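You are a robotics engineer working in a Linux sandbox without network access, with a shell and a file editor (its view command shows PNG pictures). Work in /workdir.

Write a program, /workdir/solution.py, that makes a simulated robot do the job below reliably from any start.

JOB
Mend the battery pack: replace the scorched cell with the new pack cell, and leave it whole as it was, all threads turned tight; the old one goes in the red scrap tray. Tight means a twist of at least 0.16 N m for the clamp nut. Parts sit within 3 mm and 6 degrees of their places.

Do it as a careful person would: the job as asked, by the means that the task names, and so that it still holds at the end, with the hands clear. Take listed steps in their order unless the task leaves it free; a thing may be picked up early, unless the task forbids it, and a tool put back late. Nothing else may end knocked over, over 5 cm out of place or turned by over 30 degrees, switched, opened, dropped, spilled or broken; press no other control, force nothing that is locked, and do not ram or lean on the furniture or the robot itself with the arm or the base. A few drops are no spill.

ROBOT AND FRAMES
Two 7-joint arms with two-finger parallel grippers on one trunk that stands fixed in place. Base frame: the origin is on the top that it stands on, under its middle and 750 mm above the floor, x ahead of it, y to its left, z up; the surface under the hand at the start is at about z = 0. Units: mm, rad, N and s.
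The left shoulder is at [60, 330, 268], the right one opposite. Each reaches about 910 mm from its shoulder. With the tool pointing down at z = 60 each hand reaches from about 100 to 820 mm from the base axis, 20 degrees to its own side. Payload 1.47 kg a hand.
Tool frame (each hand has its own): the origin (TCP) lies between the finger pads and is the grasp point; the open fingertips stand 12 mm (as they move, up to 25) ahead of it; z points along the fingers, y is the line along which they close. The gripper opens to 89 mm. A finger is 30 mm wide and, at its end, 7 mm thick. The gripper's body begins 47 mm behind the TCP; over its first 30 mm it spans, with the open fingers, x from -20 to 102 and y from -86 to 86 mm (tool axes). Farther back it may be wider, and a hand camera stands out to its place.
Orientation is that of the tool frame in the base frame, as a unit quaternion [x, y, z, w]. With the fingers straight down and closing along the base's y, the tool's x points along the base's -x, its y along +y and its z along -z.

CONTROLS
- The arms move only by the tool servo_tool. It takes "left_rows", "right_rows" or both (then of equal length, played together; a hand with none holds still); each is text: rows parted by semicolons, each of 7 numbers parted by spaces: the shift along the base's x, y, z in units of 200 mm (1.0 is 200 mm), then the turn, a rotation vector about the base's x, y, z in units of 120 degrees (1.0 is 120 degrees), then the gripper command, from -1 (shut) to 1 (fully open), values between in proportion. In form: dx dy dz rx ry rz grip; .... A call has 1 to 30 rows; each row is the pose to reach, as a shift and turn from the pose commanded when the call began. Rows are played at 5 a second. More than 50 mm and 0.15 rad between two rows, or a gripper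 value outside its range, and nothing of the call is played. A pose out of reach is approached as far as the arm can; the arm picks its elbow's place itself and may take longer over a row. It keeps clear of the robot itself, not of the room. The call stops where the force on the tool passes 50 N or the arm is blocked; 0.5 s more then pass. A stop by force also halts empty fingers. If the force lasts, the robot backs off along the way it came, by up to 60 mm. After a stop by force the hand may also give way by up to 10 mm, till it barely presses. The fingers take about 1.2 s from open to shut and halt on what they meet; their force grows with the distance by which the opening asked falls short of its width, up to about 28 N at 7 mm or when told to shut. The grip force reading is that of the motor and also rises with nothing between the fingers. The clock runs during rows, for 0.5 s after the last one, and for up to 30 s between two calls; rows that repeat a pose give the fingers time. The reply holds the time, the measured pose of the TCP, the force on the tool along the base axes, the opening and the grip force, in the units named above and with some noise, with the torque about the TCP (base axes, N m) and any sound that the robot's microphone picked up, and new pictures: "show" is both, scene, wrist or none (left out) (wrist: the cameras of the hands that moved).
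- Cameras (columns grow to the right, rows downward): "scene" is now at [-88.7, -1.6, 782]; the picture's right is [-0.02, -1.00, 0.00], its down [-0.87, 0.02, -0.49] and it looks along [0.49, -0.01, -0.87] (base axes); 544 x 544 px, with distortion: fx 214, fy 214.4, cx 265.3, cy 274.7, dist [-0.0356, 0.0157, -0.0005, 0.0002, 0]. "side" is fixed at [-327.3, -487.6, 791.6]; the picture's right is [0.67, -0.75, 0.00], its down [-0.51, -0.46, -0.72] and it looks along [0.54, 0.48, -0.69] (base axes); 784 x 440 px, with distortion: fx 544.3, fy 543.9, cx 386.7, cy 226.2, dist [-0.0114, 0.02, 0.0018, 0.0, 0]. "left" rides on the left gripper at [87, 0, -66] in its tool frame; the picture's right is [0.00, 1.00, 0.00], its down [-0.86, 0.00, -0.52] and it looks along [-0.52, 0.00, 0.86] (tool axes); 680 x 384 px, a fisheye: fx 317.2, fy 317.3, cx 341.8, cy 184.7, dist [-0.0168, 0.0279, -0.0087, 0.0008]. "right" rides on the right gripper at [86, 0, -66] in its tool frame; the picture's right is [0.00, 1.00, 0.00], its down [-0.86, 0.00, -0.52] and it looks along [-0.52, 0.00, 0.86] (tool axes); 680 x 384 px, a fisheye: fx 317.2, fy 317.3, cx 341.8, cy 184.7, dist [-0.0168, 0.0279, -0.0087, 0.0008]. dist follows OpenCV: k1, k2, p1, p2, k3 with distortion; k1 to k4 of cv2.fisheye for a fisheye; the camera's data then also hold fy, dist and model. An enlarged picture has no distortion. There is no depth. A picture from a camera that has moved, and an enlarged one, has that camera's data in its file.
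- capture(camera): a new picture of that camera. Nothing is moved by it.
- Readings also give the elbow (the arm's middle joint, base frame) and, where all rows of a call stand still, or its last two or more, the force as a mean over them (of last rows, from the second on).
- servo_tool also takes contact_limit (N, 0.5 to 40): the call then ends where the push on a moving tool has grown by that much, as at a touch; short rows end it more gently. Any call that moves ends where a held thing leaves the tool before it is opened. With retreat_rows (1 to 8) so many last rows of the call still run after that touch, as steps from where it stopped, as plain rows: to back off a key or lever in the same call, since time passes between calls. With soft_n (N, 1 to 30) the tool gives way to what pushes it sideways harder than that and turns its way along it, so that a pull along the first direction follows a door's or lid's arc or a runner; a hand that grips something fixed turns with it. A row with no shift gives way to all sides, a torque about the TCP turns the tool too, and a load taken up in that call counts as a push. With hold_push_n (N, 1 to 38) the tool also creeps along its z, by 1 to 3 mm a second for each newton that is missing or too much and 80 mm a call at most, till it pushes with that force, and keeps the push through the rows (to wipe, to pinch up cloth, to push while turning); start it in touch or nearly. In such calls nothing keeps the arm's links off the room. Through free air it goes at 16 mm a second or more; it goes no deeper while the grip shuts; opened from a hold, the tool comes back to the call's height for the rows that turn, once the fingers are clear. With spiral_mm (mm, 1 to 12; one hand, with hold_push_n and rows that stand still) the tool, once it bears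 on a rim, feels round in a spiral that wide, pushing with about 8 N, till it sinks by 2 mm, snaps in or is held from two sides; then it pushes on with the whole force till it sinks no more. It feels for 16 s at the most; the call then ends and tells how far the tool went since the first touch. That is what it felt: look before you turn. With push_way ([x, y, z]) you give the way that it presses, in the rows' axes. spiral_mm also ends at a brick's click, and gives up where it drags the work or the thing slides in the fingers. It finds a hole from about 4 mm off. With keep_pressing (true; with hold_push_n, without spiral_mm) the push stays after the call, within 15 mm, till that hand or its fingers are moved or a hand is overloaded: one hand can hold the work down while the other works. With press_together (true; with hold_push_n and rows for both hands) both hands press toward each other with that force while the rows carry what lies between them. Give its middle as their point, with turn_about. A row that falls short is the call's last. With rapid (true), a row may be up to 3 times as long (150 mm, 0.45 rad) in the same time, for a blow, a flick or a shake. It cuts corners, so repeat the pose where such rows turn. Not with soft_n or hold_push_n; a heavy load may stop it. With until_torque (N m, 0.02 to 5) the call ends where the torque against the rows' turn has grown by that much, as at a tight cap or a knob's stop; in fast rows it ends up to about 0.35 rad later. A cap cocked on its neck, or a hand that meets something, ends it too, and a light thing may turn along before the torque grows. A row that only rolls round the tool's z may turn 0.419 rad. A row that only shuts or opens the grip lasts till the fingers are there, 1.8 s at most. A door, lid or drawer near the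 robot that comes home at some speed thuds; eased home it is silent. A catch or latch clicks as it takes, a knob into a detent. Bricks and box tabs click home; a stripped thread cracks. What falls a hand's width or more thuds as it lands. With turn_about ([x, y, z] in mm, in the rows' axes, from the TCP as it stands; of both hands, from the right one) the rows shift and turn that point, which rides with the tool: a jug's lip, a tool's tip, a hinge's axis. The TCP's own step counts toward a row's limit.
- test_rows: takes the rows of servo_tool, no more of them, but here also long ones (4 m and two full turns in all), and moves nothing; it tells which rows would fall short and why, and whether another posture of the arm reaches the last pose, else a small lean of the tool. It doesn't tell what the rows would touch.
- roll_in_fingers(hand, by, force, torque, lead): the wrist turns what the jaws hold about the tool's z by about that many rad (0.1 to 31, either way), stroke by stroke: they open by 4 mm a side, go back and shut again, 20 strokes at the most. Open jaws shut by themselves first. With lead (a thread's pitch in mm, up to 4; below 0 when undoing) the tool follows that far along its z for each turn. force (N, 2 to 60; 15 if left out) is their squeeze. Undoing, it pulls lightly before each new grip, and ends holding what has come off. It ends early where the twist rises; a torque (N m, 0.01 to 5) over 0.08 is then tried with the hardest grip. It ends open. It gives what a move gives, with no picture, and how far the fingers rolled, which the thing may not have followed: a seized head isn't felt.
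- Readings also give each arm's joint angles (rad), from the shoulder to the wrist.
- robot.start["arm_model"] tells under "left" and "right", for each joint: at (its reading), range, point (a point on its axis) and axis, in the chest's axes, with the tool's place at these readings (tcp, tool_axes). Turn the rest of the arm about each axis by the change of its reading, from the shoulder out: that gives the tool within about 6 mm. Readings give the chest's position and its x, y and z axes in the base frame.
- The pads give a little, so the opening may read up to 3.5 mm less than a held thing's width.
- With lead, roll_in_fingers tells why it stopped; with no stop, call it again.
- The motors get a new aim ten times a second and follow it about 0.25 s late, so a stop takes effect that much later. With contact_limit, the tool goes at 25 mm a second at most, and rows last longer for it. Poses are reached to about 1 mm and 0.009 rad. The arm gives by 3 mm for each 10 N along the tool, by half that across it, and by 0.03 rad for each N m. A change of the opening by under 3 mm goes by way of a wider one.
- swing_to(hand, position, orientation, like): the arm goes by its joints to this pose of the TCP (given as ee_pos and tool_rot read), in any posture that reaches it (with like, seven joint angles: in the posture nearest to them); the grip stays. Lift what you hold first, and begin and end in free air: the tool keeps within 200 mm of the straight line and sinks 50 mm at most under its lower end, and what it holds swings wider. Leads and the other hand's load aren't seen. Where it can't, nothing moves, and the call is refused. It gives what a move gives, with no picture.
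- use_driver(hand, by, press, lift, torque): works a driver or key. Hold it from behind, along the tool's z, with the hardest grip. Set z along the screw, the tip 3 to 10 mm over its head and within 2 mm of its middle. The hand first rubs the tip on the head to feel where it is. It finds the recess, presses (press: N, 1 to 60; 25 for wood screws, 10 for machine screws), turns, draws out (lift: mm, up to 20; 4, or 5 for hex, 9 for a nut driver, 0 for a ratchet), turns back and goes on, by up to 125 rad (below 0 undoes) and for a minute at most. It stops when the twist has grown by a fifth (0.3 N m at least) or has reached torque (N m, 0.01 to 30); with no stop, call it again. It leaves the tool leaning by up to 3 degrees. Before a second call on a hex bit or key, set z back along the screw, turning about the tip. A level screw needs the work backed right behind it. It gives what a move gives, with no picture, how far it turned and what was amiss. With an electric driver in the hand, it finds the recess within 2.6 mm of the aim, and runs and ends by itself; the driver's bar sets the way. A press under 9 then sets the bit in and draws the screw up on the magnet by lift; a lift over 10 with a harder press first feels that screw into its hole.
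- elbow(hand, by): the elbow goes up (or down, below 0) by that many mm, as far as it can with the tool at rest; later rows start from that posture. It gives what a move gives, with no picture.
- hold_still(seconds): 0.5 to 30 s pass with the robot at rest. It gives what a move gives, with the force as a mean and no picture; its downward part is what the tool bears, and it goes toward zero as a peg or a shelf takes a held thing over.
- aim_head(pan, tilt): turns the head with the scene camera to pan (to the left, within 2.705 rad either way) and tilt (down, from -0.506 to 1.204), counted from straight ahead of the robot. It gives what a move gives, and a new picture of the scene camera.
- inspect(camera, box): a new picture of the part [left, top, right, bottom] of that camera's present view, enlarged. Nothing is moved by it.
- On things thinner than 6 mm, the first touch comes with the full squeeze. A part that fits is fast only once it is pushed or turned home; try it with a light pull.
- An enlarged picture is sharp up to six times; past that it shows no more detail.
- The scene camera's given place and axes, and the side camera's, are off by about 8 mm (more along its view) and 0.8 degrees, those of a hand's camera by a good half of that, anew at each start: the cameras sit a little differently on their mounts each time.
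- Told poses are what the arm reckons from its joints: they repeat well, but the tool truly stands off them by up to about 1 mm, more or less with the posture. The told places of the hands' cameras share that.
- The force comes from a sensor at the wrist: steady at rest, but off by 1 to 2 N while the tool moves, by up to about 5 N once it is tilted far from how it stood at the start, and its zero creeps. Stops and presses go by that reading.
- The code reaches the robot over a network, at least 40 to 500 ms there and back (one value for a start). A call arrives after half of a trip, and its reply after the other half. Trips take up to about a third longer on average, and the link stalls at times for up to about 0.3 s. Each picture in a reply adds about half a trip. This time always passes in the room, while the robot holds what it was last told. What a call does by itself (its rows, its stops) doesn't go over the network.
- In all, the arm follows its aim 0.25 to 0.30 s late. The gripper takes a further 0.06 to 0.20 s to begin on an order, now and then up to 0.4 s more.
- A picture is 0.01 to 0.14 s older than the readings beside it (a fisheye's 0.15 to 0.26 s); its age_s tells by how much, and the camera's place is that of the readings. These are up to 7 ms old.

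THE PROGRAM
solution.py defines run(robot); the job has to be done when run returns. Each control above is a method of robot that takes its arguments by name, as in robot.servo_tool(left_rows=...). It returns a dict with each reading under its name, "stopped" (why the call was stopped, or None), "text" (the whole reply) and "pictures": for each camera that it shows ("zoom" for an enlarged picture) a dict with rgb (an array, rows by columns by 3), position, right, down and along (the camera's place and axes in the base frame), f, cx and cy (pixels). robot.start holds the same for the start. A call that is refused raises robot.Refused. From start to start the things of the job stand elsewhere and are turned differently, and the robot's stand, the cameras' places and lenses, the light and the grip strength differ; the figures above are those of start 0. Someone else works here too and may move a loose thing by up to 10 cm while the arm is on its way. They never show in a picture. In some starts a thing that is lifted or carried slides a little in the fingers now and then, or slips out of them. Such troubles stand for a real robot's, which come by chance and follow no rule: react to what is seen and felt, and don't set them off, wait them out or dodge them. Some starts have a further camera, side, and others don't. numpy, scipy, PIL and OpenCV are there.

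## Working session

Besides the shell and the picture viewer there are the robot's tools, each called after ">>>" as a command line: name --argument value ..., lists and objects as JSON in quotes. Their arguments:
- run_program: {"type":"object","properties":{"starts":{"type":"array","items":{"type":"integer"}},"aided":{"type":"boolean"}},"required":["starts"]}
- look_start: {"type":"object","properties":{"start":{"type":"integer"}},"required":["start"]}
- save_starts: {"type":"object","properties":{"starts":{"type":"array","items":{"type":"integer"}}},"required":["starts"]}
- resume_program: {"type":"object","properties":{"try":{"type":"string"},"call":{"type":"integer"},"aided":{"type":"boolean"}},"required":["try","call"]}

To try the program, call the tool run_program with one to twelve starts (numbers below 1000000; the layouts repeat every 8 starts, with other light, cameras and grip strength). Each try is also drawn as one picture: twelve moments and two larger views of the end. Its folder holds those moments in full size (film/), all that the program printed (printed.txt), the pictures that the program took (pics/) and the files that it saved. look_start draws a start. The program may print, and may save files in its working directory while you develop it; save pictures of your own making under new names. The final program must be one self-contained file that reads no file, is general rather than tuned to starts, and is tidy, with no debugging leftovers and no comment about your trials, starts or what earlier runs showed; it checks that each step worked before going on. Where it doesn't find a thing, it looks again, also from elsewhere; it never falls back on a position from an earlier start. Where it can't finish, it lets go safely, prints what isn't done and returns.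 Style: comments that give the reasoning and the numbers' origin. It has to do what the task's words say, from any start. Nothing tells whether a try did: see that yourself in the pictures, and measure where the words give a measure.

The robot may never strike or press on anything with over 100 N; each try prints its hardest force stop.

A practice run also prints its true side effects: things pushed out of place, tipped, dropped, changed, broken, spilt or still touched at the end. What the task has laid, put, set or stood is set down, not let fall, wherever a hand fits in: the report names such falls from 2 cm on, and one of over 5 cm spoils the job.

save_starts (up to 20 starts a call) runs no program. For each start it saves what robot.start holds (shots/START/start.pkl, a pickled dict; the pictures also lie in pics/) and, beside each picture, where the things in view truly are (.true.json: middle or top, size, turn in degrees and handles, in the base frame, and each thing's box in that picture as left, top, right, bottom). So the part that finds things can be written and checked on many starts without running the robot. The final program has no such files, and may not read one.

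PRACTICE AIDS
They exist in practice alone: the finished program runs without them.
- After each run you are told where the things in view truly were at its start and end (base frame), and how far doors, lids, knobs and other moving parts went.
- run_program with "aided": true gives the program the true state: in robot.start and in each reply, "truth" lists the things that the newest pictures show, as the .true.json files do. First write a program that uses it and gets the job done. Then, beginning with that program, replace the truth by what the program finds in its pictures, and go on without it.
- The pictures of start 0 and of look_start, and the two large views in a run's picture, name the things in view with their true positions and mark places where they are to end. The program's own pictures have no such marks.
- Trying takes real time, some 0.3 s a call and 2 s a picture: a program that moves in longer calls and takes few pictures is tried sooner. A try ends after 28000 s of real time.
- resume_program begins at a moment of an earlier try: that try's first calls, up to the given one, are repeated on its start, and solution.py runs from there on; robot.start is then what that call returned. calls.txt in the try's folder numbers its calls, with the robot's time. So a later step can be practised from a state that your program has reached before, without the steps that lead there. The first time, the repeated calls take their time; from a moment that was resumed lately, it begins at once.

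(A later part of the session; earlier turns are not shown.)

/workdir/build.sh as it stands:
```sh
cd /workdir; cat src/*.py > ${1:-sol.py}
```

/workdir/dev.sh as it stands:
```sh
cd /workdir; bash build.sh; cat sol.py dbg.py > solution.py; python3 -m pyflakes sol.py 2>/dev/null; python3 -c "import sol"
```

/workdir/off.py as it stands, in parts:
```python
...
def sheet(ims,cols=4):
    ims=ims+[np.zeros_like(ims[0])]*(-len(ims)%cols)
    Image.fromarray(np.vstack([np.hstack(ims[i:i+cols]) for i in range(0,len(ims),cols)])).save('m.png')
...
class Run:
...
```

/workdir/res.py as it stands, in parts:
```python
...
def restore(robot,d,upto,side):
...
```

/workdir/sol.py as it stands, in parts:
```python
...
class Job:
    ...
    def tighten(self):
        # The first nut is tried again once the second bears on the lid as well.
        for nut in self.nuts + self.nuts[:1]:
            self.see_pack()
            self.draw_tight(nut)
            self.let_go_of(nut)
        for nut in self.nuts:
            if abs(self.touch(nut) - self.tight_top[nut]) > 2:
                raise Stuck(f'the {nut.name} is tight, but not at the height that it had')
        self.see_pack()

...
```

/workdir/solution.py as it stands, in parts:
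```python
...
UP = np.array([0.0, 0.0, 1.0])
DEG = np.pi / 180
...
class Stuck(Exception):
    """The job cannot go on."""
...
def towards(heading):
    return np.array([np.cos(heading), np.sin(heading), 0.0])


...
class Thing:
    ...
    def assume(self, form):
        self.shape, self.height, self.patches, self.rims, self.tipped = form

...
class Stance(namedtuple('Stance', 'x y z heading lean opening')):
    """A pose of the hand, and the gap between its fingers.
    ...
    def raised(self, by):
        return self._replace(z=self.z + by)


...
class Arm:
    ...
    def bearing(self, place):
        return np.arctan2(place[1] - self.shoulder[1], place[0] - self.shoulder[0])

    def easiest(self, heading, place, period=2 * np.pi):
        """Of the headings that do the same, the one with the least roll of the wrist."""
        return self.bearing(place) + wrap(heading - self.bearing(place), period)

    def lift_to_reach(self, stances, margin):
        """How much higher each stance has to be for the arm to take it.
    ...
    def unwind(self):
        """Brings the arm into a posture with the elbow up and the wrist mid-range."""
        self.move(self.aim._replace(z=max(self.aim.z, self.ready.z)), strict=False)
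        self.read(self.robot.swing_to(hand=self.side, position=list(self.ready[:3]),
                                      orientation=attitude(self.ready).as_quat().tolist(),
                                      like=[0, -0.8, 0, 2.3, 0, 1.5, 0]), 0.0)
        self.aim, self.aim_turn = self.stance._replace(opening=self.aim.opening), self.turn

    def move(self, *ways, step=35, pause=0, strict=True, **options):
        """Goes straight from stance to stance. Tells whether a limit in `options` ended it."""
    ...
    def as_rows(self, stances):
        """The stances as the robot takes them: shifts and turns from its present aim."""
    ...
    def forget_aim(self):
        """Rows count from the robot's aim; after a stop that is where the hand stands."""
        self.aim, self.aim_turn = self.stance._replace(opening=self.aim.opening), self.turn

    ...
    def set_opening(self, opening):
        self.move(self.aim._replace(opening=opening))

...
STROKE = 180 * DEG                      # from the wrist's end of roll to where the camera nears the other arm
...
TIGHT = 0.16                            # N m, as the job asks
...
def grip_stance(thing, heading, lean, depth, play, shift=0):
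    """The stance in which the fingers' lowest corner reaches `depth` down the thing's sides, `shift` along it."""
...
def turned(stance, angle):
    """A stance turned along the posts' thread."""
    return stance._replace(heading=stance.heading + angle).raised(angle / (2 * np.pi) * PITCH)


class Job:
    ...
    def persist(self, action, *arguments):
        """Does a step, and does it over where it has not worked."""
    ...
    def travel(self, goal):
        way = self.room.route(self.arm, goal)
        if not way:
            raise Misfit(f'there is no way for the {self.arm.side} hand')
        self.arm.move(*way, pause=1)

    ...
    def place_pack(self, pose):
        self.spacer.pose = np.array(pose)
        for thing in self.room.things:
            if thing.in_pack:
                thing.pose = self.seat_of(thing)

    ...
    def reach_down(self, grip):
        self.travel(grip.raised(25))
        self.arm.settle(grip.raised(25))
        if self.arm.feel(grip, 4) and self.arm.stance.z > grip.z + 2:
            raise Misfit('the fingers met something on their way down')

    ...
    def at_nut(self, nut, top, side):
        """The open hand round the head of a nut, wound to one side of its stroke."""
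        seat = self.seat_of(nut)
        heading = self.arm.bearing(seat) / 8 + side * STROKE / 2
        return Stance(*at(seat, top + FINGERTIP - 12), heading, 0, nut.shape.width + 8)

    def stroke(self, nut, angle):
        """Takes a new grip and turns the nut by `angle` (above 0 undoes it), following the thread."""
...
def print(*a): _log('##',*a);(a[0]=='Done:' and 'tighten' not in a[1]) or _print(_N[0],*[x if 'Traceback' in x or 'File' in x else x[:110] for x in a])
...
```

```bash
cd /workdir && awk '$1>=552 && $1<=660' runs/067_start86/log.txt | grep -v "capture\|inspect" | sed 's/ w .*//; s/tighten\///; s/draw_tight//; s/ t[0-9]* / /' | cut -c1-90
```

```text
552 SIGHT lid [128.8 31.3 107. 84.6 0. ] 0.69 0.69 0.69 0.68 
552 ROUTE [129. 31. 197. 84. 0.] [132. 63. 179. 92. 0.] [135. 95. 162. 100. 0.]
553 /reach_down/travel r [134.4 95.1 161.4] f [-0.1 0.8 -0.1] tq 0.0
554 /reach_down/settle r [134.4 94.9 161.4] f [-0.1 0.5 -0.2] tq -0.01
555 /reach_down/settle r [135.3 94.8 162.5] f [-0. 0.4 -0. ] tq 0.0
556 /reach_down/feel r [135.5 94.6 137.2] f [-0.3 0.8 0. ] tq -0.01
557 /stroke r [135.7 94.7 137.5] f [2.5 0.9 0.3] tq 0.02
558  r [135.8 94.7 137.5] f [ 0.5 -1.9 4.9] tq -0.01
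559  r [135.4 94.8 137.4] f [ 0.5 -1.6 4.8] tq 0.02
560  r [135. 94.9 137.4] f [ 0.2 -1.8 4.8] tq 0.01
561  r [134.5 94.9 137.3] f [ 0.3 -1.6 4.7] tq 0.01
562  r [134.3 95.1 137.3] f [-1.2 1.9 2.9] tq 0.02
563  r [134.3 95.6 137.2] f [-1.1 1.7 3.5] tq 0.02
564  r [134.3 96. 137.2] f [-1.3 1.9 3.4] tq 0.02
565  r [134.2 96.5 137.2] f [-1.1 1.8 3.5] tq 0.02
566  r [134.4 96.7 137.2] f [-1. 4.1 2.3] tq 0.02
567  r [134.6 96.9 137.1] f [0.5 3.4 2.3] tq 0.02
568  r [135.1 96.9 137. ] f [0.5 3.3 2.4] tq 0.01
569 /set_opening r [135.3 94.9 134.8] f [0.1 1.4 0.6] tq 0.0
570  r [135.6 95. 137.1] f [ 0.2 0.4 -0.2] tq 0.0
571 /stroke r [135.6 94.7 137.1] f [ 2.6 0.9 -0.2] tq 0.01
572  r [135.6 94.7 137.1] f [ 2.3 -1.5 4.2] tq 0.01
573  r [135.3 94.7 137.1] f [ 0.3 -1.6 4.8] tq 0.01
574  r [134.5 94.8 137.1] f [ 0.6 -1.5 4.5] tq 0.01
575  r [134.1 95. 137.1] f [ 0.7 -1.8 4.7] tq 0.02
576  r [133.9 95.3 137.2] f [-1.4 -2.3 4.8] tq 0.02
577  r [133.8 95.7 137.1] f [-1. 0.6 3.4] tq 0.02
578  r [133.7 95.9 136.9] f [-1.2 1.3 3.2] tq 0.01
579  r [133.8 96.3 136.8] f [-1.3 0.1 4.6] tq 0.02
580  r [134.1 96.7 136.9] f [-0.9 3.4 2.2] tq 0.04
581  r [134.9 96.8 136.8] f [0.9 4.6 0. ] tq 0.07
582  r [135.2 96.8 136.7] f [2.4 4.6 0.4] tq 0.11
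583 /set_opening r [135.3 96.9 136.7] f [-0.1 0.6 0.3] tq 0.0
584  r [135.3 96.9 136.7] f [-0.2 0.5 0.3] tq 0.0
585 /stroke r [135.3 95.4 135.3] f [0.6 3.5 0.3] tq 0.13
586  r [135.3 95.4 135.3] f [-0.1 0.7 4.4] tq 0.07
587  r [135.2 95.3 135.2] f [0.3 1.5 3.6] tq 0.19
588  r [135.2 95.3 135.1] f [0.7 1.1 3.6] tq 0.22
589  r [135.1 95.3 135. ] f [0.2 1.1 4.3] tq 0.29
590  r [135.1 95.3 134.9] f [0.4 2.6 1.8] tq 0.35
591 let_go_of/set_opening r [135.2 95.4 133.6] f [0.1 1. 0.3] tq 0.0
592 let_go_of r [135.9 95. 158.2] f [-0.6 0.5 -0.4] tq -0.01
592 ROUTE [135. 95. 160. 62. 0.] [132. 63. 178. 73. 0.] [129. 31. 197. 85. 0.]
592 ROUTE [135. 95. 160. 62. 0.] [132. 63. 178. 73. 0.] [129. 31. 197. 85. 0.]
593 see_pack/locate/lookouts/travel r [129.5 31.1 195.5] f [-0.3 0.4 0.1] tq 0.0
595 SIGHT lid [128.4 31.5 107. 84.5 0. ] 0.69 0.69 0.71 0.69 
595 ROUTE [129. 31. 197. 85. 0.] [126. -0. 179. 92. 0.] [122. -32. 162. 100. 0.]
596 /reach_down/travel r [123.1 -32.1 160.3] f [-0.2 0.5 -0.2] tq 0.0
597 /reach_down/settle r [123.1 -32. 160.2] f [-0.1 0.6 -0.1] tq 0.0
598 /reach_down/settle r [121.9 -32.3 161.4] f [ 0. 0.5 -0.1] tq 0.0
599 /reach_down/feel r [121.9 -32.4 136.6] f [-0.1 0.5 0. ] tq 0.0
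600 /stroke r [122.2 -32.2 136.9] f [1. 1. 0.] tq 0.0
601  r [122.2 -32.2 136.9] f [-0.6 -1.7 5. ] tq 0.0
602  r [122.1 -32.3 136.8] f [-1.2 -2.5 6. ] tq 0.04
603  r [121.9 -32.2 136.8] f [-1.2 -2.3 5.1] tq 0.05
604  r [121.8 -32.1 136.7] f [-0.8 -2.2 5.2] tq 0.06
605  r [121.6 -32. 136.7] f [0.4 0.3 4.2] tq 0.09
606  r [121.4 -31.5 136.6] f [-0.4 1. 4.5] tq 0.05
607  r [121.4 -31.3 136.6] f [-0.8 1.7 3.8] tq 0.06
608  r [121.5 -31.2 136.5] f [-0.4 1.4 4.4] tq 0.08
609  r [121.6 -31.1 136.4] f [-0.5 1.6 4.2] tq 0.02
610  r [121.7 -31. 136.3] f [0.9 1. 4.6] tq 0.08
611  r [122.2 -31. 136.2] f [0. 1.6 3.8] tq 0.13
612 /set_opening r [122.2 -31.1 136.2] f [0.1 0.7 0.1] tq 0.0
613  r [122.2 -32.5 134.7] f [0. 0.6 0. ] tq 0.0
614 /stroke r [122.4 -32.9 134.8] f [-0.1 0.1 0.1] tq 0.12
615  r [122.4 -32.9 134.8] f [-0.9 -2.2 4.9] tq 0.04
616  r [122.2 -32.9 134.7] f [-1.3 -2.1 5.1] tq 0.12
617  r [122.1 -32.9 134.7] f [-4.7 -2.1 5.6] tq 0.14
618  r [122. -32.9 134.6] f [-3.9 -1.9 5.3] tq 0.16
619  r [121.7 -32.8 134.5] f [-4.1 -2.3 5.5] tq 0.13
620  r [121.7 -32.5 134.4] f [-3.9 -1.6 5. ] tq 0.14
621  r [122.3 -32.2 134.2] f [-3.1 2.8 0.8] tq 0.14
622  r [122.4 -32.2 134.3] f [-3.2 1.6 2. ] tq 0.17
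623  r [122.6 -32.2 134.3] f [-3.6 2.1 1.3] tq 0.11
624  r [122.3 -32.1 134.2] f [-3.5 1.5 1.8] tq 0.15
625  r [122.4 -32. 134.2] f [-3.4 2.2 1.2] tq 0.17
626  r [122. -31.9 134. ] f [-4.1 1.1 2. ] tq 0.19
627  r [122.3 -31.8 134.1] f [-3. 2.7 0.9] tq 0.18
628  r [122.6 -31.4 134.1] f [-2.3 5.3 0.4] tq 0.14
629  r [122.1 -32. 133.9] f [-1.1 3.8 1.6] tq 0.18
630  r [123. -31.6 134.1] f [0. 4.1 0.5] tq 0.22
631  r [122.9 -32.1 133.6] f [-0.4 3.6 0.9] tq 0.33
632  r [123. -32. 133.5] f [-0.5 3.8 1.4] tq 0.22
633  r [122.9 -32. 133.3] f [-0.5 3.2 2.2] tq 0.1
634  r [122.9 -32.9 133.3] f [-0.8 3.1 0.7] tq 0.27
635  r [122.8 -32.9 133.2] f [0.3 1.5 0.5] tq 0.35
636 let_go_of/set_opening r [122.9 -33.3 132.8] f [-0.1 0.7 0.2] tq -0.01
637 let_go_of r [122.9 -33.6 158. ] f [-0.1 0.8 0.3] tq -0.01
637 ROUTE [122. -32. 159. -38. 0.] [125. -0. 178. 23. 0.] [128. 31. 197. 85. 0.]
637 ROUTE [122. -32. 159. -38. 0.] [125. -0. 178. 23. 0.] [128. 31. 197. 85. 0.]
638 see_pack/locate/lookouts/travel r [128.8 30.5 195.7] f [-0.2 0.5 -0.1] tq -0.01
640 SIGHT lid [143.2 27.3 107. 71.1 0. ] 0.66 0.66 0.19 0.64 
641 see_pack/locate/travel r [143.5 26.3 195.7] f [0. 0.6 0. ] tq -0.01
643 SIGHT lid [143.1 27.2 107. 71.2 0. ] 0.68 0.68 0.67 0.63 
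643 ROUTE [143. 27. 197. 71. 0.] [153. 58. 179. 85. 0.] [164. 88. 162. 100. 0.]
644 /reach_down/travel r [164.3 86.8 160.1] f [-0.1 0.8 -0.3] tq -0.01
645 /reach_down/settle r [164.3 86.9 160.1] f [-0.3 0.7 -0.1] tq -0.01
646 /reach_down/settle r [164.3 87.6 162.1] f [-0.1 0.6 0.1] tq -0.01
647 /reach_down/feel r [163.7 87.8 137.3] f [-0.4 0.6 0.2] tq 0.0
648 /stroke r [164.2 88.1 137.6] f [0.5 1. 0.7] tq 0.21
649  r [164.2 88.1 137.6] f [-0.1 -1.5 4.7] tq 0.09
650  r [164.2 88.3 137.1] f [0.5 0.7 3.4] tq 0.26
651  r [164.2 88.6 136.6] f [0.5 1.9 3. ] tq 0.34
652  r [164.2 88.3 136.4] f [0.3 2.2 2.1] tq 0.27
653 let_go_of/set_opening r [164.3 87.2 134.8] f [-0.1 0.8 0.4] tq -0.01
654 let_go_of r [163.9 87.4 160.2] f [-0.2 0.5 0.2] tq -0.01
655 new/touch/travel r [163.7 88.2 165.6] f [-0.3 0.4 0.2] tq -0.01
656 new/touch/set_opening r [163.7 88.2 165.6] f [-0.1 0.4 0.2] tq -0.01
657 new/touch/settle r [163.3 88.4 160.6] f [-0.1 0.6 0.2] tq 0.0
658 new/touch/settle r [163.3 87.3 159.3] f [-0.1 0.6 0.2] tq -0.01
659 new/touch/feel r [164.1 87.8 146.2] f [-0.3 0. 2. ] tq -0.01
660 new/touch r [163.7 87.6 165. ] f [-0.2 0.8 0.2] tq -0.01
660 TOUCH left nut 121.2
660 ROUTE [164. 88. 165. 71. 0.] [143. 27. 165. 71. 0.] [122. -33. 165. 71. 0.]
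```

```bash
cd /workdir && cat res.py x10.py; cat mkinj.sh plans.py inj2.py
```

```text
# ---- practice only: rebuild the state of an earlier try
def restore(robot,d,upto,side):
    import sys,re,glob;sys.path.insert(0,'/workdir');import off
    r=off.Run('/workdir/runs/'+d);log='\n'.join(r.log);j=Job(robot);vec=lambda s:np.array(s.split(']')[0].split(),float)
    j.room.drawing=np.array([float(x) for x in re.findall(r'LEAFLET \[(.*)\]',log)[-1].split()])-[70.5,100]
    for s,l in zip(('left','right'),[l for l in r.log if l.endswith('survey/look capture')]): j.room.surveys[s]=r.view(int(l.split()[0]))
    M=[l for l in r.log if 'MOUNT' in l]
    for a,l in zip(j.arms,M): a.fix=np.array(eval(l.split('FIX')[1]))
    p=vec(M[-1].split('[')[1]);j.place_pack([*p[:3],p[3]*DEG,0,0])
    for l in r.log:
        if ' SIGHT ' in l and '[' in l and int(l.split()[0])<=upto:
            t=[t for t in j.room.things if t.name==l.split('SIGHT ')[1].split(' [')[0]][0];p=vec(l.split('[')[1]);t.pose=np.array([*p[:3],p[3]*DEG,p[4]*DEG,0]);t.in_pack=p[2]==t.seat
            if t.in_pack: j.place_pack(t.pose)
        if ' TOUCH ' in l and 'nut' in l: j.tight_top.setdefault(j.nuts['right' in l],float(l.split()[-1]))
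    j.arm=j.arms[side]
    for a in j.arms:
        a.stance=a.aim=a.aim._replace(heading=a.easiest(a.aim.heading,a.aim))
    return j
def _case(robot):
    best=None
    for c in _CASES:
        l=[l for l in open('/workdir/runs/%s/log.txt'%c[0]) if l.split()[0]==str(c[1]) and ' f [' in l][0]
        p=np.array(l.split('[')[1].split(']')[0].split(),float);d=np.linalg.norm(p-robot.start[('left','right')[c[2]]+'_ee_pos'])
        if best is None or d<best[0]: best=d,c
    return best[1]
def _run(robot):
    d,n,side,k,step=_case(robot)
    j=restore(robot,d,n,side);a=j.arm;t=(j.plates+j.nuts+[j.old_cell,j.new_cell])[k];j.old_cell.station=j.new_cell.station=-13
    t.in_pack=False;t.pose=np.array([*a.aim[:2],a.aim.z-15,a.aim.heading+a.plain_twist,0,0])
    if step=='install': j.old_cell.in_pack=False;j.new_cell.in_pack=t is not j.new_cell
    if k<4:
        for p in j.plates[:k]: p.in_pack=True
    j.place_pack(j.spacer.pose);first=[1];j.other_arm.move(j.other_arm.rest)
    def go():
        if first: first.pop();raise Lost(t,'was lost')
        getattr(j,step)(t)
    try:
        j.persist(go);print('OK')
        if step=='take_off': j.persist(j.install,t);print('OK, back in')
    except Stuck as e: print(str(e))
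cd /workdir; bash dev.sh; cat inj2.py plans.py >> solution.py; cat >> solution.py <<'F'
_steps=Job.steps
Job.steps=lambda s:_steps(s)[:-3]
F
PLANS={0: [('lid', 0, 0.81), ('protection board', 0, 1.5), ('pressure pad', 0, 1.32), ('bus bar', 0, 1.39), ('bus bar', 0, 0.91), ('pressure pad', 0, 1.9), ('protection board', 0, 1.9), ('lid', 0, 1.81)], 1: [('lid', 0, 0.49), ('protection board', 0, 1.35), ('pressure pad', 0, 1.32), ('bus bar', 0, 1.21), ('bus bar', 0, 1.15), ('pressure pad', 0, 1.3), ('protection board', 0, 0.57), ('lid', 0, 0.96)], 2: [('lid', 0, 0.29), ('protection board', 0, 1.62), ('pressure pad', 0, 0.18), ('bus bar', 0, 0.19), ('bus bar', 0, 1.79), ('pressure pad', 0, 1.85), ('protection board', 0, 1.65), ('lid', 0, 1.36)], 3: [('lid', 0, 0.43), ('protection board', 0, 1.74), ('pressure pad', 0, 1.03), ('bus bar', 0, 1.38), ('bus bar', 0, 0.19), ('pressure pad', 0, 0.36), ('protection board', 0, 1.37), ('lid', 0, 1.81)], 4: [('lid', 0, 0.58), ('protection board', 0, 0.49), ('pressure pad', 0, 0.63), ('bus bar', 0, 1.14), ('bus bar', 0, 0.47), ('pressure pad', 0, 0.3), ('protection board', 0, 1.08), ('lid', 0, 1.25)], 5: [('lid', 0, 1.04), ('protection board', 0, 1.72), ('pressure pad', 0, 0.61), ('bus bar', 0, 0.99), ('bus bar', 0, 1.26), ('pressure pad', 0, 1.62), ('protection board', 0, 1.86), ('lid', 0, 1.22)], 6: [('lid', 0, 1.49), ('protection board', 0, 1.28), ('pressure pad', 0, 0.35), ('bus bar', 0, 1.57), ('bus bar', 0, 0.38), ('pressure pad', 0, 1.22), ('protection board', 0, 0.79), ('lid', 0, 1.71)], 7: [('lid', 0, 1.88), ('protection board', 0, 0.63), ('pressure pad', 0, 1.77), ('bus bar', 0, 1.75), ('bus bar', 0, 0.55), ('pressure pad', 0, 0.97), ('protection board', 0, 1.54), ('lid', 0, 1.84)]}

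# ---- fault injection (practice only)
import os as _os
_PLAN=[]
_travel=Job.travel
def _travel2(s,goal):
    a=s.arm
    if a.load and _PLAN and a.load.name==_PLAN[0][0] and apart(a.aim,goal)>60 and (len(_PLAN)>4)==s.old_cell.in_pack:
        if _PLAN[0][1]>0: _PLAN[0][1]-=1
        else:
            f=_PLAN.pop(0)[2];way=s.room.route(a,goal);P=np.array(way)
            k=int(f);end=Stance(*(P[k]+(f-k)*(P[min(k+1,3)]-P[k])));_log('## INJECT',a.load.name,_p(end))
            play=a.play
            def p2(rows,o):
                if np.allclose(rows[-1][:5],end[:5]): rows=rows[:-3]+[r._replace(opening=a.load.shape.width+5) for r in rows[-3:]]+[rows[-1]._replace(opening=a.load.shape.width+5)]*min(3,30-len(rows))
                return play(rows,o)
            a.play=p2
            try: a.move(*way[:k+1],end)
            finally: del a.play
            a.set_opening(0)
    return _travel(s,goal)
Job.travel=_travel2
_run2=run
def run(robot):
    key=tuple(np.round(robot.start['left_ee_pos']).astype(int).tolist());_log('KEY',key,_os.getcwd())
    t=[t for t in robot.start['truth'] if t['name']=='red scrap tray'][0]['top']
    lay=int(np.argmin([apart(t,p) for p in ((200,-357),(189,-347),(210,-329),(204,-347),(183,-311),(225,-331),(200,-299),(223,-371))]))
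    _PLAN.extend(map(list,PLANS[lay]));_run2(robot)
```

```bash
cd /workdir && cp -r src src_bak67 && cat > x12.py <<'E'
def _dt(self, nut):
        arm, readings = self.arm, [0.0] * 16
        grip = self.at_nut(nut, self.tight_top[nut] + 2.5, 1)
        self.reach_down(grip)
        for _ in range(6):
            self.stroke(nut, -0.01)
            end = arm.aim.heading - STROKE + 0.3
            while arm.aim.heading > end:
                arm.move(turned(arm.aim._replace(lean=0), -0.12 if max(readings[-3:]) > 0.12 else -0.3), strict=False, hold_push_n=10, push_way=[0,0,-1], keep_pressing=True)
                arm.forget_aim()
                readings.append(arm.twist - arm.idle_twist)
                if any(np.mean(readings[-n:]) > TIGHT + margin for n, margin in ((3, 0.11), (6, 0.08), (16, 0.04))):
                    return
            arm.set_opening(grip.opening)
            arm.move(arm.aim._replace(z=grip.z))
        raise Stuck(f'the {nut.name} does not get tight')
Job.draw_tight=_dt
def _run(robot):
    j=restore(robot,'067_start86',552,1)
    for t in j.nuts+j.plates+[j.new_cell]: t.in_pack=True
    j.old_cell.in_pack=False;j.new_cell.station=-13
    j.place_pack(j.plates[-1].pose)
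    j.persist(j.tighten)
    a=j.arm;j.travel(a.ready);a.unwind()
    cell=j.old_cell;cell.assume(cell.forms[1]);a.load=cell
    for tray in ((183,-311,83),(200,-299,64),(189,-347,56),(204,-347,116),(175,-330,90)):
      out=[]
      for lean in (-20,-30,-40):
        for turn in (0,180):
          for skew in (0,35):
            cell.pose=np.array([tray[0]+5,tray[1],22,0,0,0.]);h=a.easiest((tray[2]+turn)*DEG,cell.pose);h-=np.sign(h-a.bearing(cell.pose))*skew*DEG
            g=grip_stance(cell,h,lean*DEG,16.7,0)
            w=Stance(*g.point - 5 * (towards(a.bearing(g)) + UP), *g[3:])
            t=robot.test_rows(**a.as_rows([g._replace(z=330),g.raised(100),g.raised(35),w]))['text']
            import re
            out.append('%d/%d:%s(%.0f)'%(lean,h/DEG,'ok' if 'fall short' not in t else re.findall(r'short by ([0-9]*)',t)[0],max(-99,a.lift_to_reach(np.array([g]),8)[0])))
      print(str(tray),' '.join(out[:6]),' '.join(out[6:]))
E
bash dev.sh; cat res.py x12.py >> solution.py
```

```text
(no output)
```

>>> resume_program --try "067_start86" --call 550

```text
start 86: the program ran to its end; ended at 1237 s after 216 calls; force stops 0; side effects: none; picture: runs/068_start86/film.png
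truly, at the start (base frame, mm): battery pack base middle [131.0, 42.0, 59.0], turned -96.0 degrees; pack cell middle [135.0, 80.0, 42.0], turned -96.0 degrees; pack cell middle [132.0, 55.0, 42.0], turned -96.0 degrees; pack cell middle [224.0, 338.0, 37.0], turned -88.0 degrees; pack cell middle [127.0, 3.0, 42.0], turned -96.0 degrees; cell spacer middle [131.0, 42.0, 60.0], turned -96.0 degrees; copper bus bar middle [131.0, 42.0, 78.0], turned -96.0 degrees; pressure pad middle [131.0, 42.0, 85.0], turned -96.0 degrees; protection board middle [131.0, 42.0, 94.0], turned -96.0 degrees; pack lid middle [131.0, 42.0, 102.0], turned -96.0 degrees; clamp nut middle [137.0, 105.0, 114.0], turned -96.0 degrees; clamp nut middle [124.0, -22.0, 114.0], turned -96.0 degrees; scorched cell middle [129.0, 29.0, 42.0], turned -96.0 degrees; red scrap tray top [200.0, -299.0, 4.0], turned -116.0 degrees; leaflet middle [318.0, 15.0, 133.0], turned -90.0 degrees; dust blower middle [328.0, 335.0, 56.0], turned -85.0 degrees
truly, at the end (base frame, mm): battery pack base middle [128.0, 33.0, 59.0], turned -97.0 degrees; pack cell middle [132.0, 72.0, 42.0], turned -97.0 degrees; pack cell middle [129.0, 46.0, 42.0], turned -97.0 degrees; pack cell middle [127.0, 19.0, 42.0], turned -50.0 degrees; pack cell middle [123.0, -6.0, 43.0], turned -97.0 degrees; cell spacer middle [128.0, 33.0, 60.0], turned -97.0 degrees; copper bus bar middle [128.0, 33.0, 78.0], turned -97.0 degrees; pressure pad middle [128.0, 33.0, 85.0], turned -97.0 degrees; protection board middle [128.0, 33.0, 94.0], turned -97.0 degrees; pack lid middle [128.0, 33.0, 102.0], turned -97.0 degrees; clamp nut middle [136.0, 97.0, 114.0], turned -157.0 degrees; clamp nut middle [121.0, -31.0, 114.0], turned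 88.0 degrees; scorched cell middle [199.0, -300.0, 37.0], turned -168.0 degrees; red scrap tray top [200.0, -299.0, 4.0], turned -116.0 degrees; green t-shirt middle [318.0, 535.0, 37.0], its own corners (two of the hem, then the upper outer ends) [[291.0, 504.0, 6.0], [302.0, 562.0, 5.0], [287.0, 624.0, 5.0], [356.0, 489.0, 5.0]], the middle of its top edge [331.0, 594.0, 41.0], 20% lying open; dust blower middle [328.0, 335.0, 56.0], turned -85.0 degrees
168 (183, -311, 83) -20/83:21(114) -20/48:ok(75) -20/-96:123(144) -20/-61:47(109) -30/83:26(79) -30/48:ok(-99) -30/-96:128(138) -30/-61:24(69) -40/83:ok(-99) -40/48:ok(-99) -40/-96:138(125) -40/-61:ok(-99)
180 (200, -299, 64) -20/64:ok(65) -20/29:ok(6) -20/-115:22(161) -20/-80:49(125) -30/64:ok(-99) -30/29:ok(-99) -30/-115:84(165) -30/-80:8(108) -40/64:ok(-99) -40/29:ok(-99) -40/-115:122(169) -40/-80:28(67)
192 (189, -347, 56) -20/55:ok(96) -20/20:ok(56) -20/-123:109(153) -20/-88:29(118) -30/55:ok(32) -30/20:ok(-99) -30/-123:142(152) -30/-88:35(91) -40/55:ok(-99) -40/20:ok(-99) -40/-123:145(149) -40/-88:ok(-99)
204 (204, -347, 116) -20/115:67(156) -20/80:21(117) -20/-64:ok(72) -20/-29:ok(8) -30/115:110(158) -30/80:19(92) -30/-64:ok(-99) -30/-29:ok(-99) -40/115:141(160) -40/80:ok(-99) -40/-64:ok(-99) -40/-29:ok(-99)
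216 (175, -330, 90) -20/90:133(133) -20/55:39(100) -20/-90:132(133) -20/-55:39(100) -30/90:122(117) -30/55:34(40) -30/-90:131(117) -30/-55:34(40) -40/90:121(84) -40/55:28(-99) -40/-90:130(84) -40/-55:28(-99)
```

```bash
cd /workdir; awk '$1<=160' runs/068_start86/log.txt | grep "draw_tight\|SIGHT\|TOUCH" | grep -v "reach_down" | sed 's/ w .*//; s/_run.//; s/tighten\///; s/_dt//; s/ t[0-9]* / /' | cut -c1-90 | head -5; awk '$1<=160' runs/068_start86/log.txt | grep "_dt\|SIGHT\|TOUCH" | grep -v "reach_down" | sed 's/ w .*//; s/tighten\///; s/_dt//' | cut -c1-90
```

```text
3 SIGHT lid [128.74 31.11 107. 84.52 0. ] 0.69 0.69 0.69 0.68 
70 SIGHT lid [128.01 32.1 107. 84.38 0. ] 0.68 0.68 0.68 0.62 
126 SIGHT lid [127.95 32.25 107. 83.46 0. ] 0.67 0.68 0.66 0.63 
145 TOUCH left nut 121.2
150 TOUCH right nut 121.5
3 t1050 SIGHT lid [128.74 31.11 107. 84.52 0. ] 0.69 0.69 0.69 0.68 
7 t1058 /stroke r [135.3 95.3 137.1] f [2.5 1.2 0.2] tq 0.01
8 t1059  r [135.2 95.3 137. ] f [-0.6 -5.3 11.4] tq 0.02
9 t1061  r [135.1 95.5 136.9] f [-0.2 -5.1 12. ] tq 0.02
10 t1062  r [134.9 95.6 136.8] f [-0.4 -4.8 11.6] tq 0.01
11 t1063  r [134.8 95.7 136.8] f [ 0.2 -1.2 8.2] tq 0.02
12 t1064  r [134.6 95.8 136.7] f [-0.3 -3.5 11.1] tq 0.02
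13 t1065  r [134.7 96.1 136.4] f [-0.2 -1.6 10. ] tq 0.01
14 t1067  r [134.9 96.2 136.3] f [-0.2 -2.5 10.3] tq 0.02
15 t1068  r [135. 96.3 136.2] f [-0.3 -2. 10. ] tq 0.01
16 t1069  r [135. 96.6 136.1] f [ 0. -1.9 9.6] tq 0.01
17 t1070  r [135.2 96.6 136.1] f [ 0.1 -2.4 10.2] tq 0.0
18 t1072 /set_opening r [134.7 95.6 131.6] f [-0.3 0.7 0.4] tq 0.0
19 t1072  r [134.3 95.2 137.2] f [0. 0.4 0.1] tq 0.0
20 t1076 /stroke r [135.3 94.6 136.4] f [0.2 0.8 0. ] tq 0.02
21 t1077  r [134.9 94.6 136.3] f [-1.4 -5.4 11.5] tq 0.01
22 t1078  r [134.5 95. 136.3] f [-1.6 -4.7 9.3] tq 0.02
23 t1079  r [134.2 95.3 136.3] f [-2.5 -2.1 8.4] tq 0.03
24 t1080  r [133.9 95.4 136.2] f [-3.3 -3.5 10.4] tq 0.01
25 t1082  r [133.8 95.9 136.1] f [-3.1 -3.1 10.4] tq 0.0
26 t1083  r [134.1 96.4 136. ] f [-3.1 -1.3 9.2] tq 0.03
27 t1084  r [134.2 96.8 135.8] f [-2.8 -1.3 10.3] tq 0.03
28 t1085  r [134.1 97.1 135.6] f [-2.4 2.3 7.6] tq 0.03
29 t1086  r [134.4 97.3 135.5] f [-2.8 0.4 10.3] tq 0.03
30 t1088  r [134.9 97.3 135.2] f [-0.8 0.9 8.9] tq 0.08
31 t1089 /set_opening r [135.3 95.5 131.4] f [0.1 0.4 4.5] tq 0.01
32 t1090  r [135.2 94.1 134. ] f [0. 0.6 0. ] tq 0.0
33 t1093 /stroke r [135.2 95.5 135. ] f [2.4 1.1 0. ] tq 0.05
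34 t1094  r [135. 95.7 134.7] f [-0.2 -5.3 11.6] tq 0.17
35 t1095  r [134.9 95.6 134.5] f [ 0.5 -1.9 8.1] tq 0.22
36 t1096  r [134.9 96. 134.1] f [-0.2 -2.2 9.6] tq 0.24
37 t1097  r [135. 96.4 133.8] f [ 0.4 -0.9 8.5] tq 0.29
38 t1098  r [135.4 96.8 133.2] f [1.7 0.7 7.1] tq 0.15
39 t1099  r [135.2 96.7 132.5] f [1.8 0.6 7.5] tq 0.09
40 t1099  r [135.3 96.8 131.7] f [ 1.9 -0.4 9.1] tq 0.06
41 t1100  r [135.4 96.8 131.6] f [ 1.3 -1.6 10.8] tq 0.08
42 t1101  r [135.4 96.6 131.6] f [ 1.9 -3.3 12.1] tq 0.12
43 t1103  r [135.5 96.5 131.5] f [ 1.6 -1.9 9.4] tq 0.12
44 t1104  r [135.5 96.3 131.5] f [ 1.3 -3.2 11.9] tq 0.14
45 t1104  r [135.5 96.3 131.5] f [ 1.7 -2.1 9.5] tq 0.14
46 t1105  r [135.5 96.2 131.8] f [ 2. -1.2 9.7] tq 0.24
47 t1106  r [135.5 96.1 131.8] f [ 1.5 -2. 9.4] tq 0.16
48 t1107  r [135.5 96.1 131.7] f [ 1.7 -1.9 9.4] tq 0.18
49 t1108  r [135.5 96. 131.7] f [ 1.8 -1.1 9.8] tq 0.28
50 t1108  r [135.4 96. 131.7] f [ 1.6 -3.6 12.1] tq 0.12
51 t1109  r [135.3 96. 131.7] f [ 1.6 -2.8 10.5] tq 0.13
52 t1111 /set_opening r [135. 96. 130.7] f [ 0.1 -0.3 6.4] tq 0.06
53 t1111  r [134.9 94.5 131.3] f [-0.3 0.6 -0.1] tq -0.01
54 t1115 /stroke r [135.3 95.9 132.2] f [ 0.4 0.5 -0.1] tq 0.15
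55 t1116  r [135.1 96.9 131.7] f [-0.9 0.1 6.5] tq 0.06
56 t1117  r [135.2 97.2 131.6] f [-0.8 -0.4 8.9] tq 0.2
57 t1117  r [135.3 97.2 131.6] f [-1. -1.5 11. ] tq 0.19
58 t1118  r [135.4 97.2 131.6] f [0.8 0.1 8.7] tq 0.18
59 t1119  r [135.5 97.2 131.6] f [ 0.8 -0.7 10.5] tq 0.18
60 t1120  r [135.6 97.2 131.6] f [ 1.2 -0.2 8.5] tq 0.17
61 t1120  r [135.6 97.2 131.6] f [ 0.6 -1.3 11.1] tq 0.17
62 t1121  r [135.7 97.2 131.6] f [ 0.8 -0.8 10.7] tq 0.18
63 t1122  r [135.8 97.1 131.6] f [ 0.9 -0.1 9.5] tq 0.21
64 t1123  r [136. 97.1 131.6] f [ 1.6 -0.9 11. ] tq 0.4
65 t1124  r [136.6 97.1 131.6] f [3.5 0.2 8.3] tq 0.44
70 t1130 SIGHT lid [128.01 32.1 107. 84.38 0. ] 0.68 0.68 0.68 0.62 
74 t1138 /stroke r [121.9 -31.5 136.9] f [ 0.6 -0.4 2.2] tq 0.02
75 t1139  r [122.2 -29.6 136.1] f [-0.7 0.8 7.6] tq 0.24
76 t1140  r [122.4 -29.6 135.4] f [3.3 0.2 8.6] tq 0.26
77 t1140  r [122.6 -29.5 134.6] f [2.7 0.1 7. ] tq 0.27
78 t1141  r [122.6 -29.3 133.7] f [ 2.4 -0.6 9.2] tq 0.18
79 t1142  r [122.9 -29.5 133.2] f [2.2 1.4 7.1] tq 0.1
80 t1143  r [123.1 -29.6 132.8] f [ 3.1 -1. 10.3] tq 0.04
81 t1144  r [123.2 -29.7 132.8] f [ 4.6 -0.8 9.9] tq 0.12
82 t1145  r [123.4 -29.8 132.7] f [4.2 0. 9.3] tq 0.11
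83 t1145  r [123.4 -30. 132.7] f [ 4.8 -3.3 11. ] tq 0.2
84 t1146  r [123.7 -30.5 132.5] f [ 5.2 -2.3 9. ] tq 0.06
85 t1147  r [123.7 -30.7 132.4] f [ 3.9 -3.8 12.5] tq 0.1
86 t1148  r [123.6 -30.9 132.4] f [ 5. -2.8 8.9] tq 0.06
87 t1149  r [122.7 -30.8 132.4] f [ 1.1 -5.3 10.5] tq 0.17
88 t1150  r [122.6 -31. 132.5] f [ 1.8 -4.2 9.3] tq 0.17
89 t1151  r [122.5 -31.1 132.5] f [ 0.5 -3. 9.2] tq 0.18
90 t1152  r [122.3 -31.2 132.6] f [ 2.2 -4.5 9.9] tq 0.16
91 t1152  r [122.2 -31.5 132.3] f [ 1.6 -3.5 10. ] tq 0.11
92 t1153  r [122. -31.7 132.3] f [ 2. -2.5 9.6] tq 0.11
93 t1154  r [121.9 -31.8 132.3] f [-1.8 -4.8 10.2] tq 0.12
94 t1155  r [121.7 -31.8 132.2] f [-1.4 -6.8 12.9] tq 0.13
95 t1156  r [121.5 -31.9 132.3] f [-0.6 -5.2 10.1] tq 0.1
96 t1157 /set_opening r [121.6 -30.9 131.6] f [ 0.6 -2. 6.9] tq 0.02
97 t1158  r [121.7 -31.1 133.6] f [-0.2 0. -0.1] tq -0.01
98 t1161 /stroke r [121.3 -32.3 133.5] f [-0.7 0.5 -0.2] tq 0.22
99 t1162  r [120.7 -31.3 133.3] f [-1.3 -1.8 8.5] tq 0.13
100 t1163  r [121. -30.8 132.7] f [-3.9 -1.6 8.3] tq 0.21
101 t1164  r [121. -30.4 132.3] f [-4.3 -2.2 8.9] tq 0.1
102 t1165  r [121. -30.4 132.3] f [-4.7 -3.3 11.6] tq 0.1
103 t1166  r [121. -30.3 132.3] f [-2. -2. 8.6] tq 0.13
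104 t1166  r [121. -30.3 132.3] f [-1.3 -2.8 9.3] tq 0.11
105 t1167  r [121.1 -30.3 132.2] f [-2. -3.1 11.1] tq 0.18
106 t1168  r [121.2 -30.4 132.3] f [-1.5 -3.7 11.6] tq 0.16
107 t1169  r [121.3 -30.3 132.3] f [-1. 0.8 7.5] tq 0.17
108 t1170  r [121.4 -30.3 132.2] f [-1.1 -1.1 10.8] tq 0.18
109 t1170  r [121.4 -30.3 132.2] f [-2. -0.5 12. ] tq 0.06
110 t1171  r [121.5 -30.4 132.1] f [-1.3 0. 8.3] tq 0.11
111 t1172  r [121.5 -30.4 132.1] f [-1.5 -1.8 11.1] tq 0.13
112 t1173  r [121.9 -30.5 132.2] f [-2.2 -2.3 9.4] tq 0.14
113 t1173  r [121.8 -30.5 132.2] f [-2.3 -3.7 11.7] tq 0.18
114 t1174  r [121.8 -30.6 132.2] f [-0.8 -3.7 11.1] tq 0.17
115 t1175  r [121.8 -30.7 132.2] f [-0.6 -2.8 10.3] tq 0.16
116 t1176  r [121.8 -30.7 132.2] f [-2. -2.6 9.8] tq 0.17
117 t1176  r [121.7 -30.8 132.2] f [-0.9 -2.5 10.7] tq 0.25
118 t1177  r [121.7 -30.9 132.2] f [-0.9 -2.2 10.5] tq 0.15
119 t1178  r [121.6 -30.9 132.2] f [-1.2 -1. 8.9] tq 0.16
120 t1179  r [121.5 -31. 132.1] f [-2.1 -3.8 12.1] tq 0.36
121 t1180  r [121.4 -31.2 131.9] f [-0.9 -1.1 9.7] tq 0.36
126 t1188 SIGHT lid [127.95 32.25 107. 83.46 0. ] 0.67 0.68 0.66 0.63 
131 t1197 /stroke r [135.7 95.9 136.6] f [0.1 0.4 0.2] tq 0.17
132 t1198  r [135.5 97.5 135.5] f [0.3 0.5 7.6] tq 0.22
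133 t1199  r [135.8 97.3 134.5] f [-0.5 0.3 7.2] tq 0.09
134 t1200  r [135.7 97.5 133.9] f [-0.4 -0.2 8.6] tq 0.16
135 t1201  r [135.9 97.5 133.4] f [-0.1 0.8 8.2] tq 0.36
136 t1202  r [136.3 97.7 132.4] f [ 0.3 -0.1 9.2] tq 0.28
137 t1202  r [136.7 97.8 131.4] f [1. 0.6 8.4] tq 0.18
145 t1216 TOUCH left nut 121.2
150 t1225 TOUCH right nut 121.5
153 t1227 SIGHT lid [127.51 32.12 107. 83.58 0. ] 0.67 0.67 0.67 0.68 
```

```bash
cd /workdir && grep -n "INJECT\|Trying\|Giving" runs/030_start60/log.txt runs/030_start61/log.txt | cut -c1-150; python3 - <<'E'
from off import *
ims=[]
for d,n in (('runs/030_start60',296),('runs/030_start61',254)):
    r=Run(d);ks=[k for k in r.calls if k>n and 'zoom' not in r.file[k]][:3];print(d,ks,[r.file[k] for k in ks])
    for k in ks: ims.append(np.array(Image.open(r.file[k]).convert('RGB')))
sheet(ims,2)
E
```

```text
runs/030_start60/log.txt:103:75 t163 ## INJECT left nut [ 228.1 -509.6 63. 90. 0. ]
runs/030_start60/log.txt:106:77 t173 ## Trying again: the left nut slipped out of the fingers
runs/030_start60/log.txt:174:133 t306 ## INJECT right nut [ 287.9 -474.3 63. 90. 0. ]
runs/030_start60/log.txt:177:135 t315 ## Trying again: the right nut slipped out of the fingers
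runs/030_start60/log.txt:391:296 t564 ## INJECT new cell [134.3 35.2 212.1 -98.5 15. ]
runs/030_start60/log.txt:394:298 t570 ## Trying again: the new cell slipped out of the fingers
runs/030_start60/log.txt:548:407 t710 ## Giving up: the new cell is nowhere to be seen
runs/030_start61/log.txt:331:250 t538 ## INJECT new cell [ 222.5 291.8 205.8 -147.1 15. ]
runs/030_start61/log.txt:334:252 t542 ## Trying again: the new cell slipped out of the fingers
runs/030_start61/log.txt:442:335 t614 ## Giving up: the new cell is nowhere to be seen
runs/030_start60 [309, 313, 324] ['runs/030_start60/pics/352_left.png', 'runs/030_start60/pics/356_left.png', 'runs/030_start60/pics/367_left.png']
runs/030_start61 [256, 262, 268] ['runs/030_start61/pics/297_left.png', 'runs/030_start61/pics/303_left.png', 'runs/030_start61/pics/309_left.png']
```

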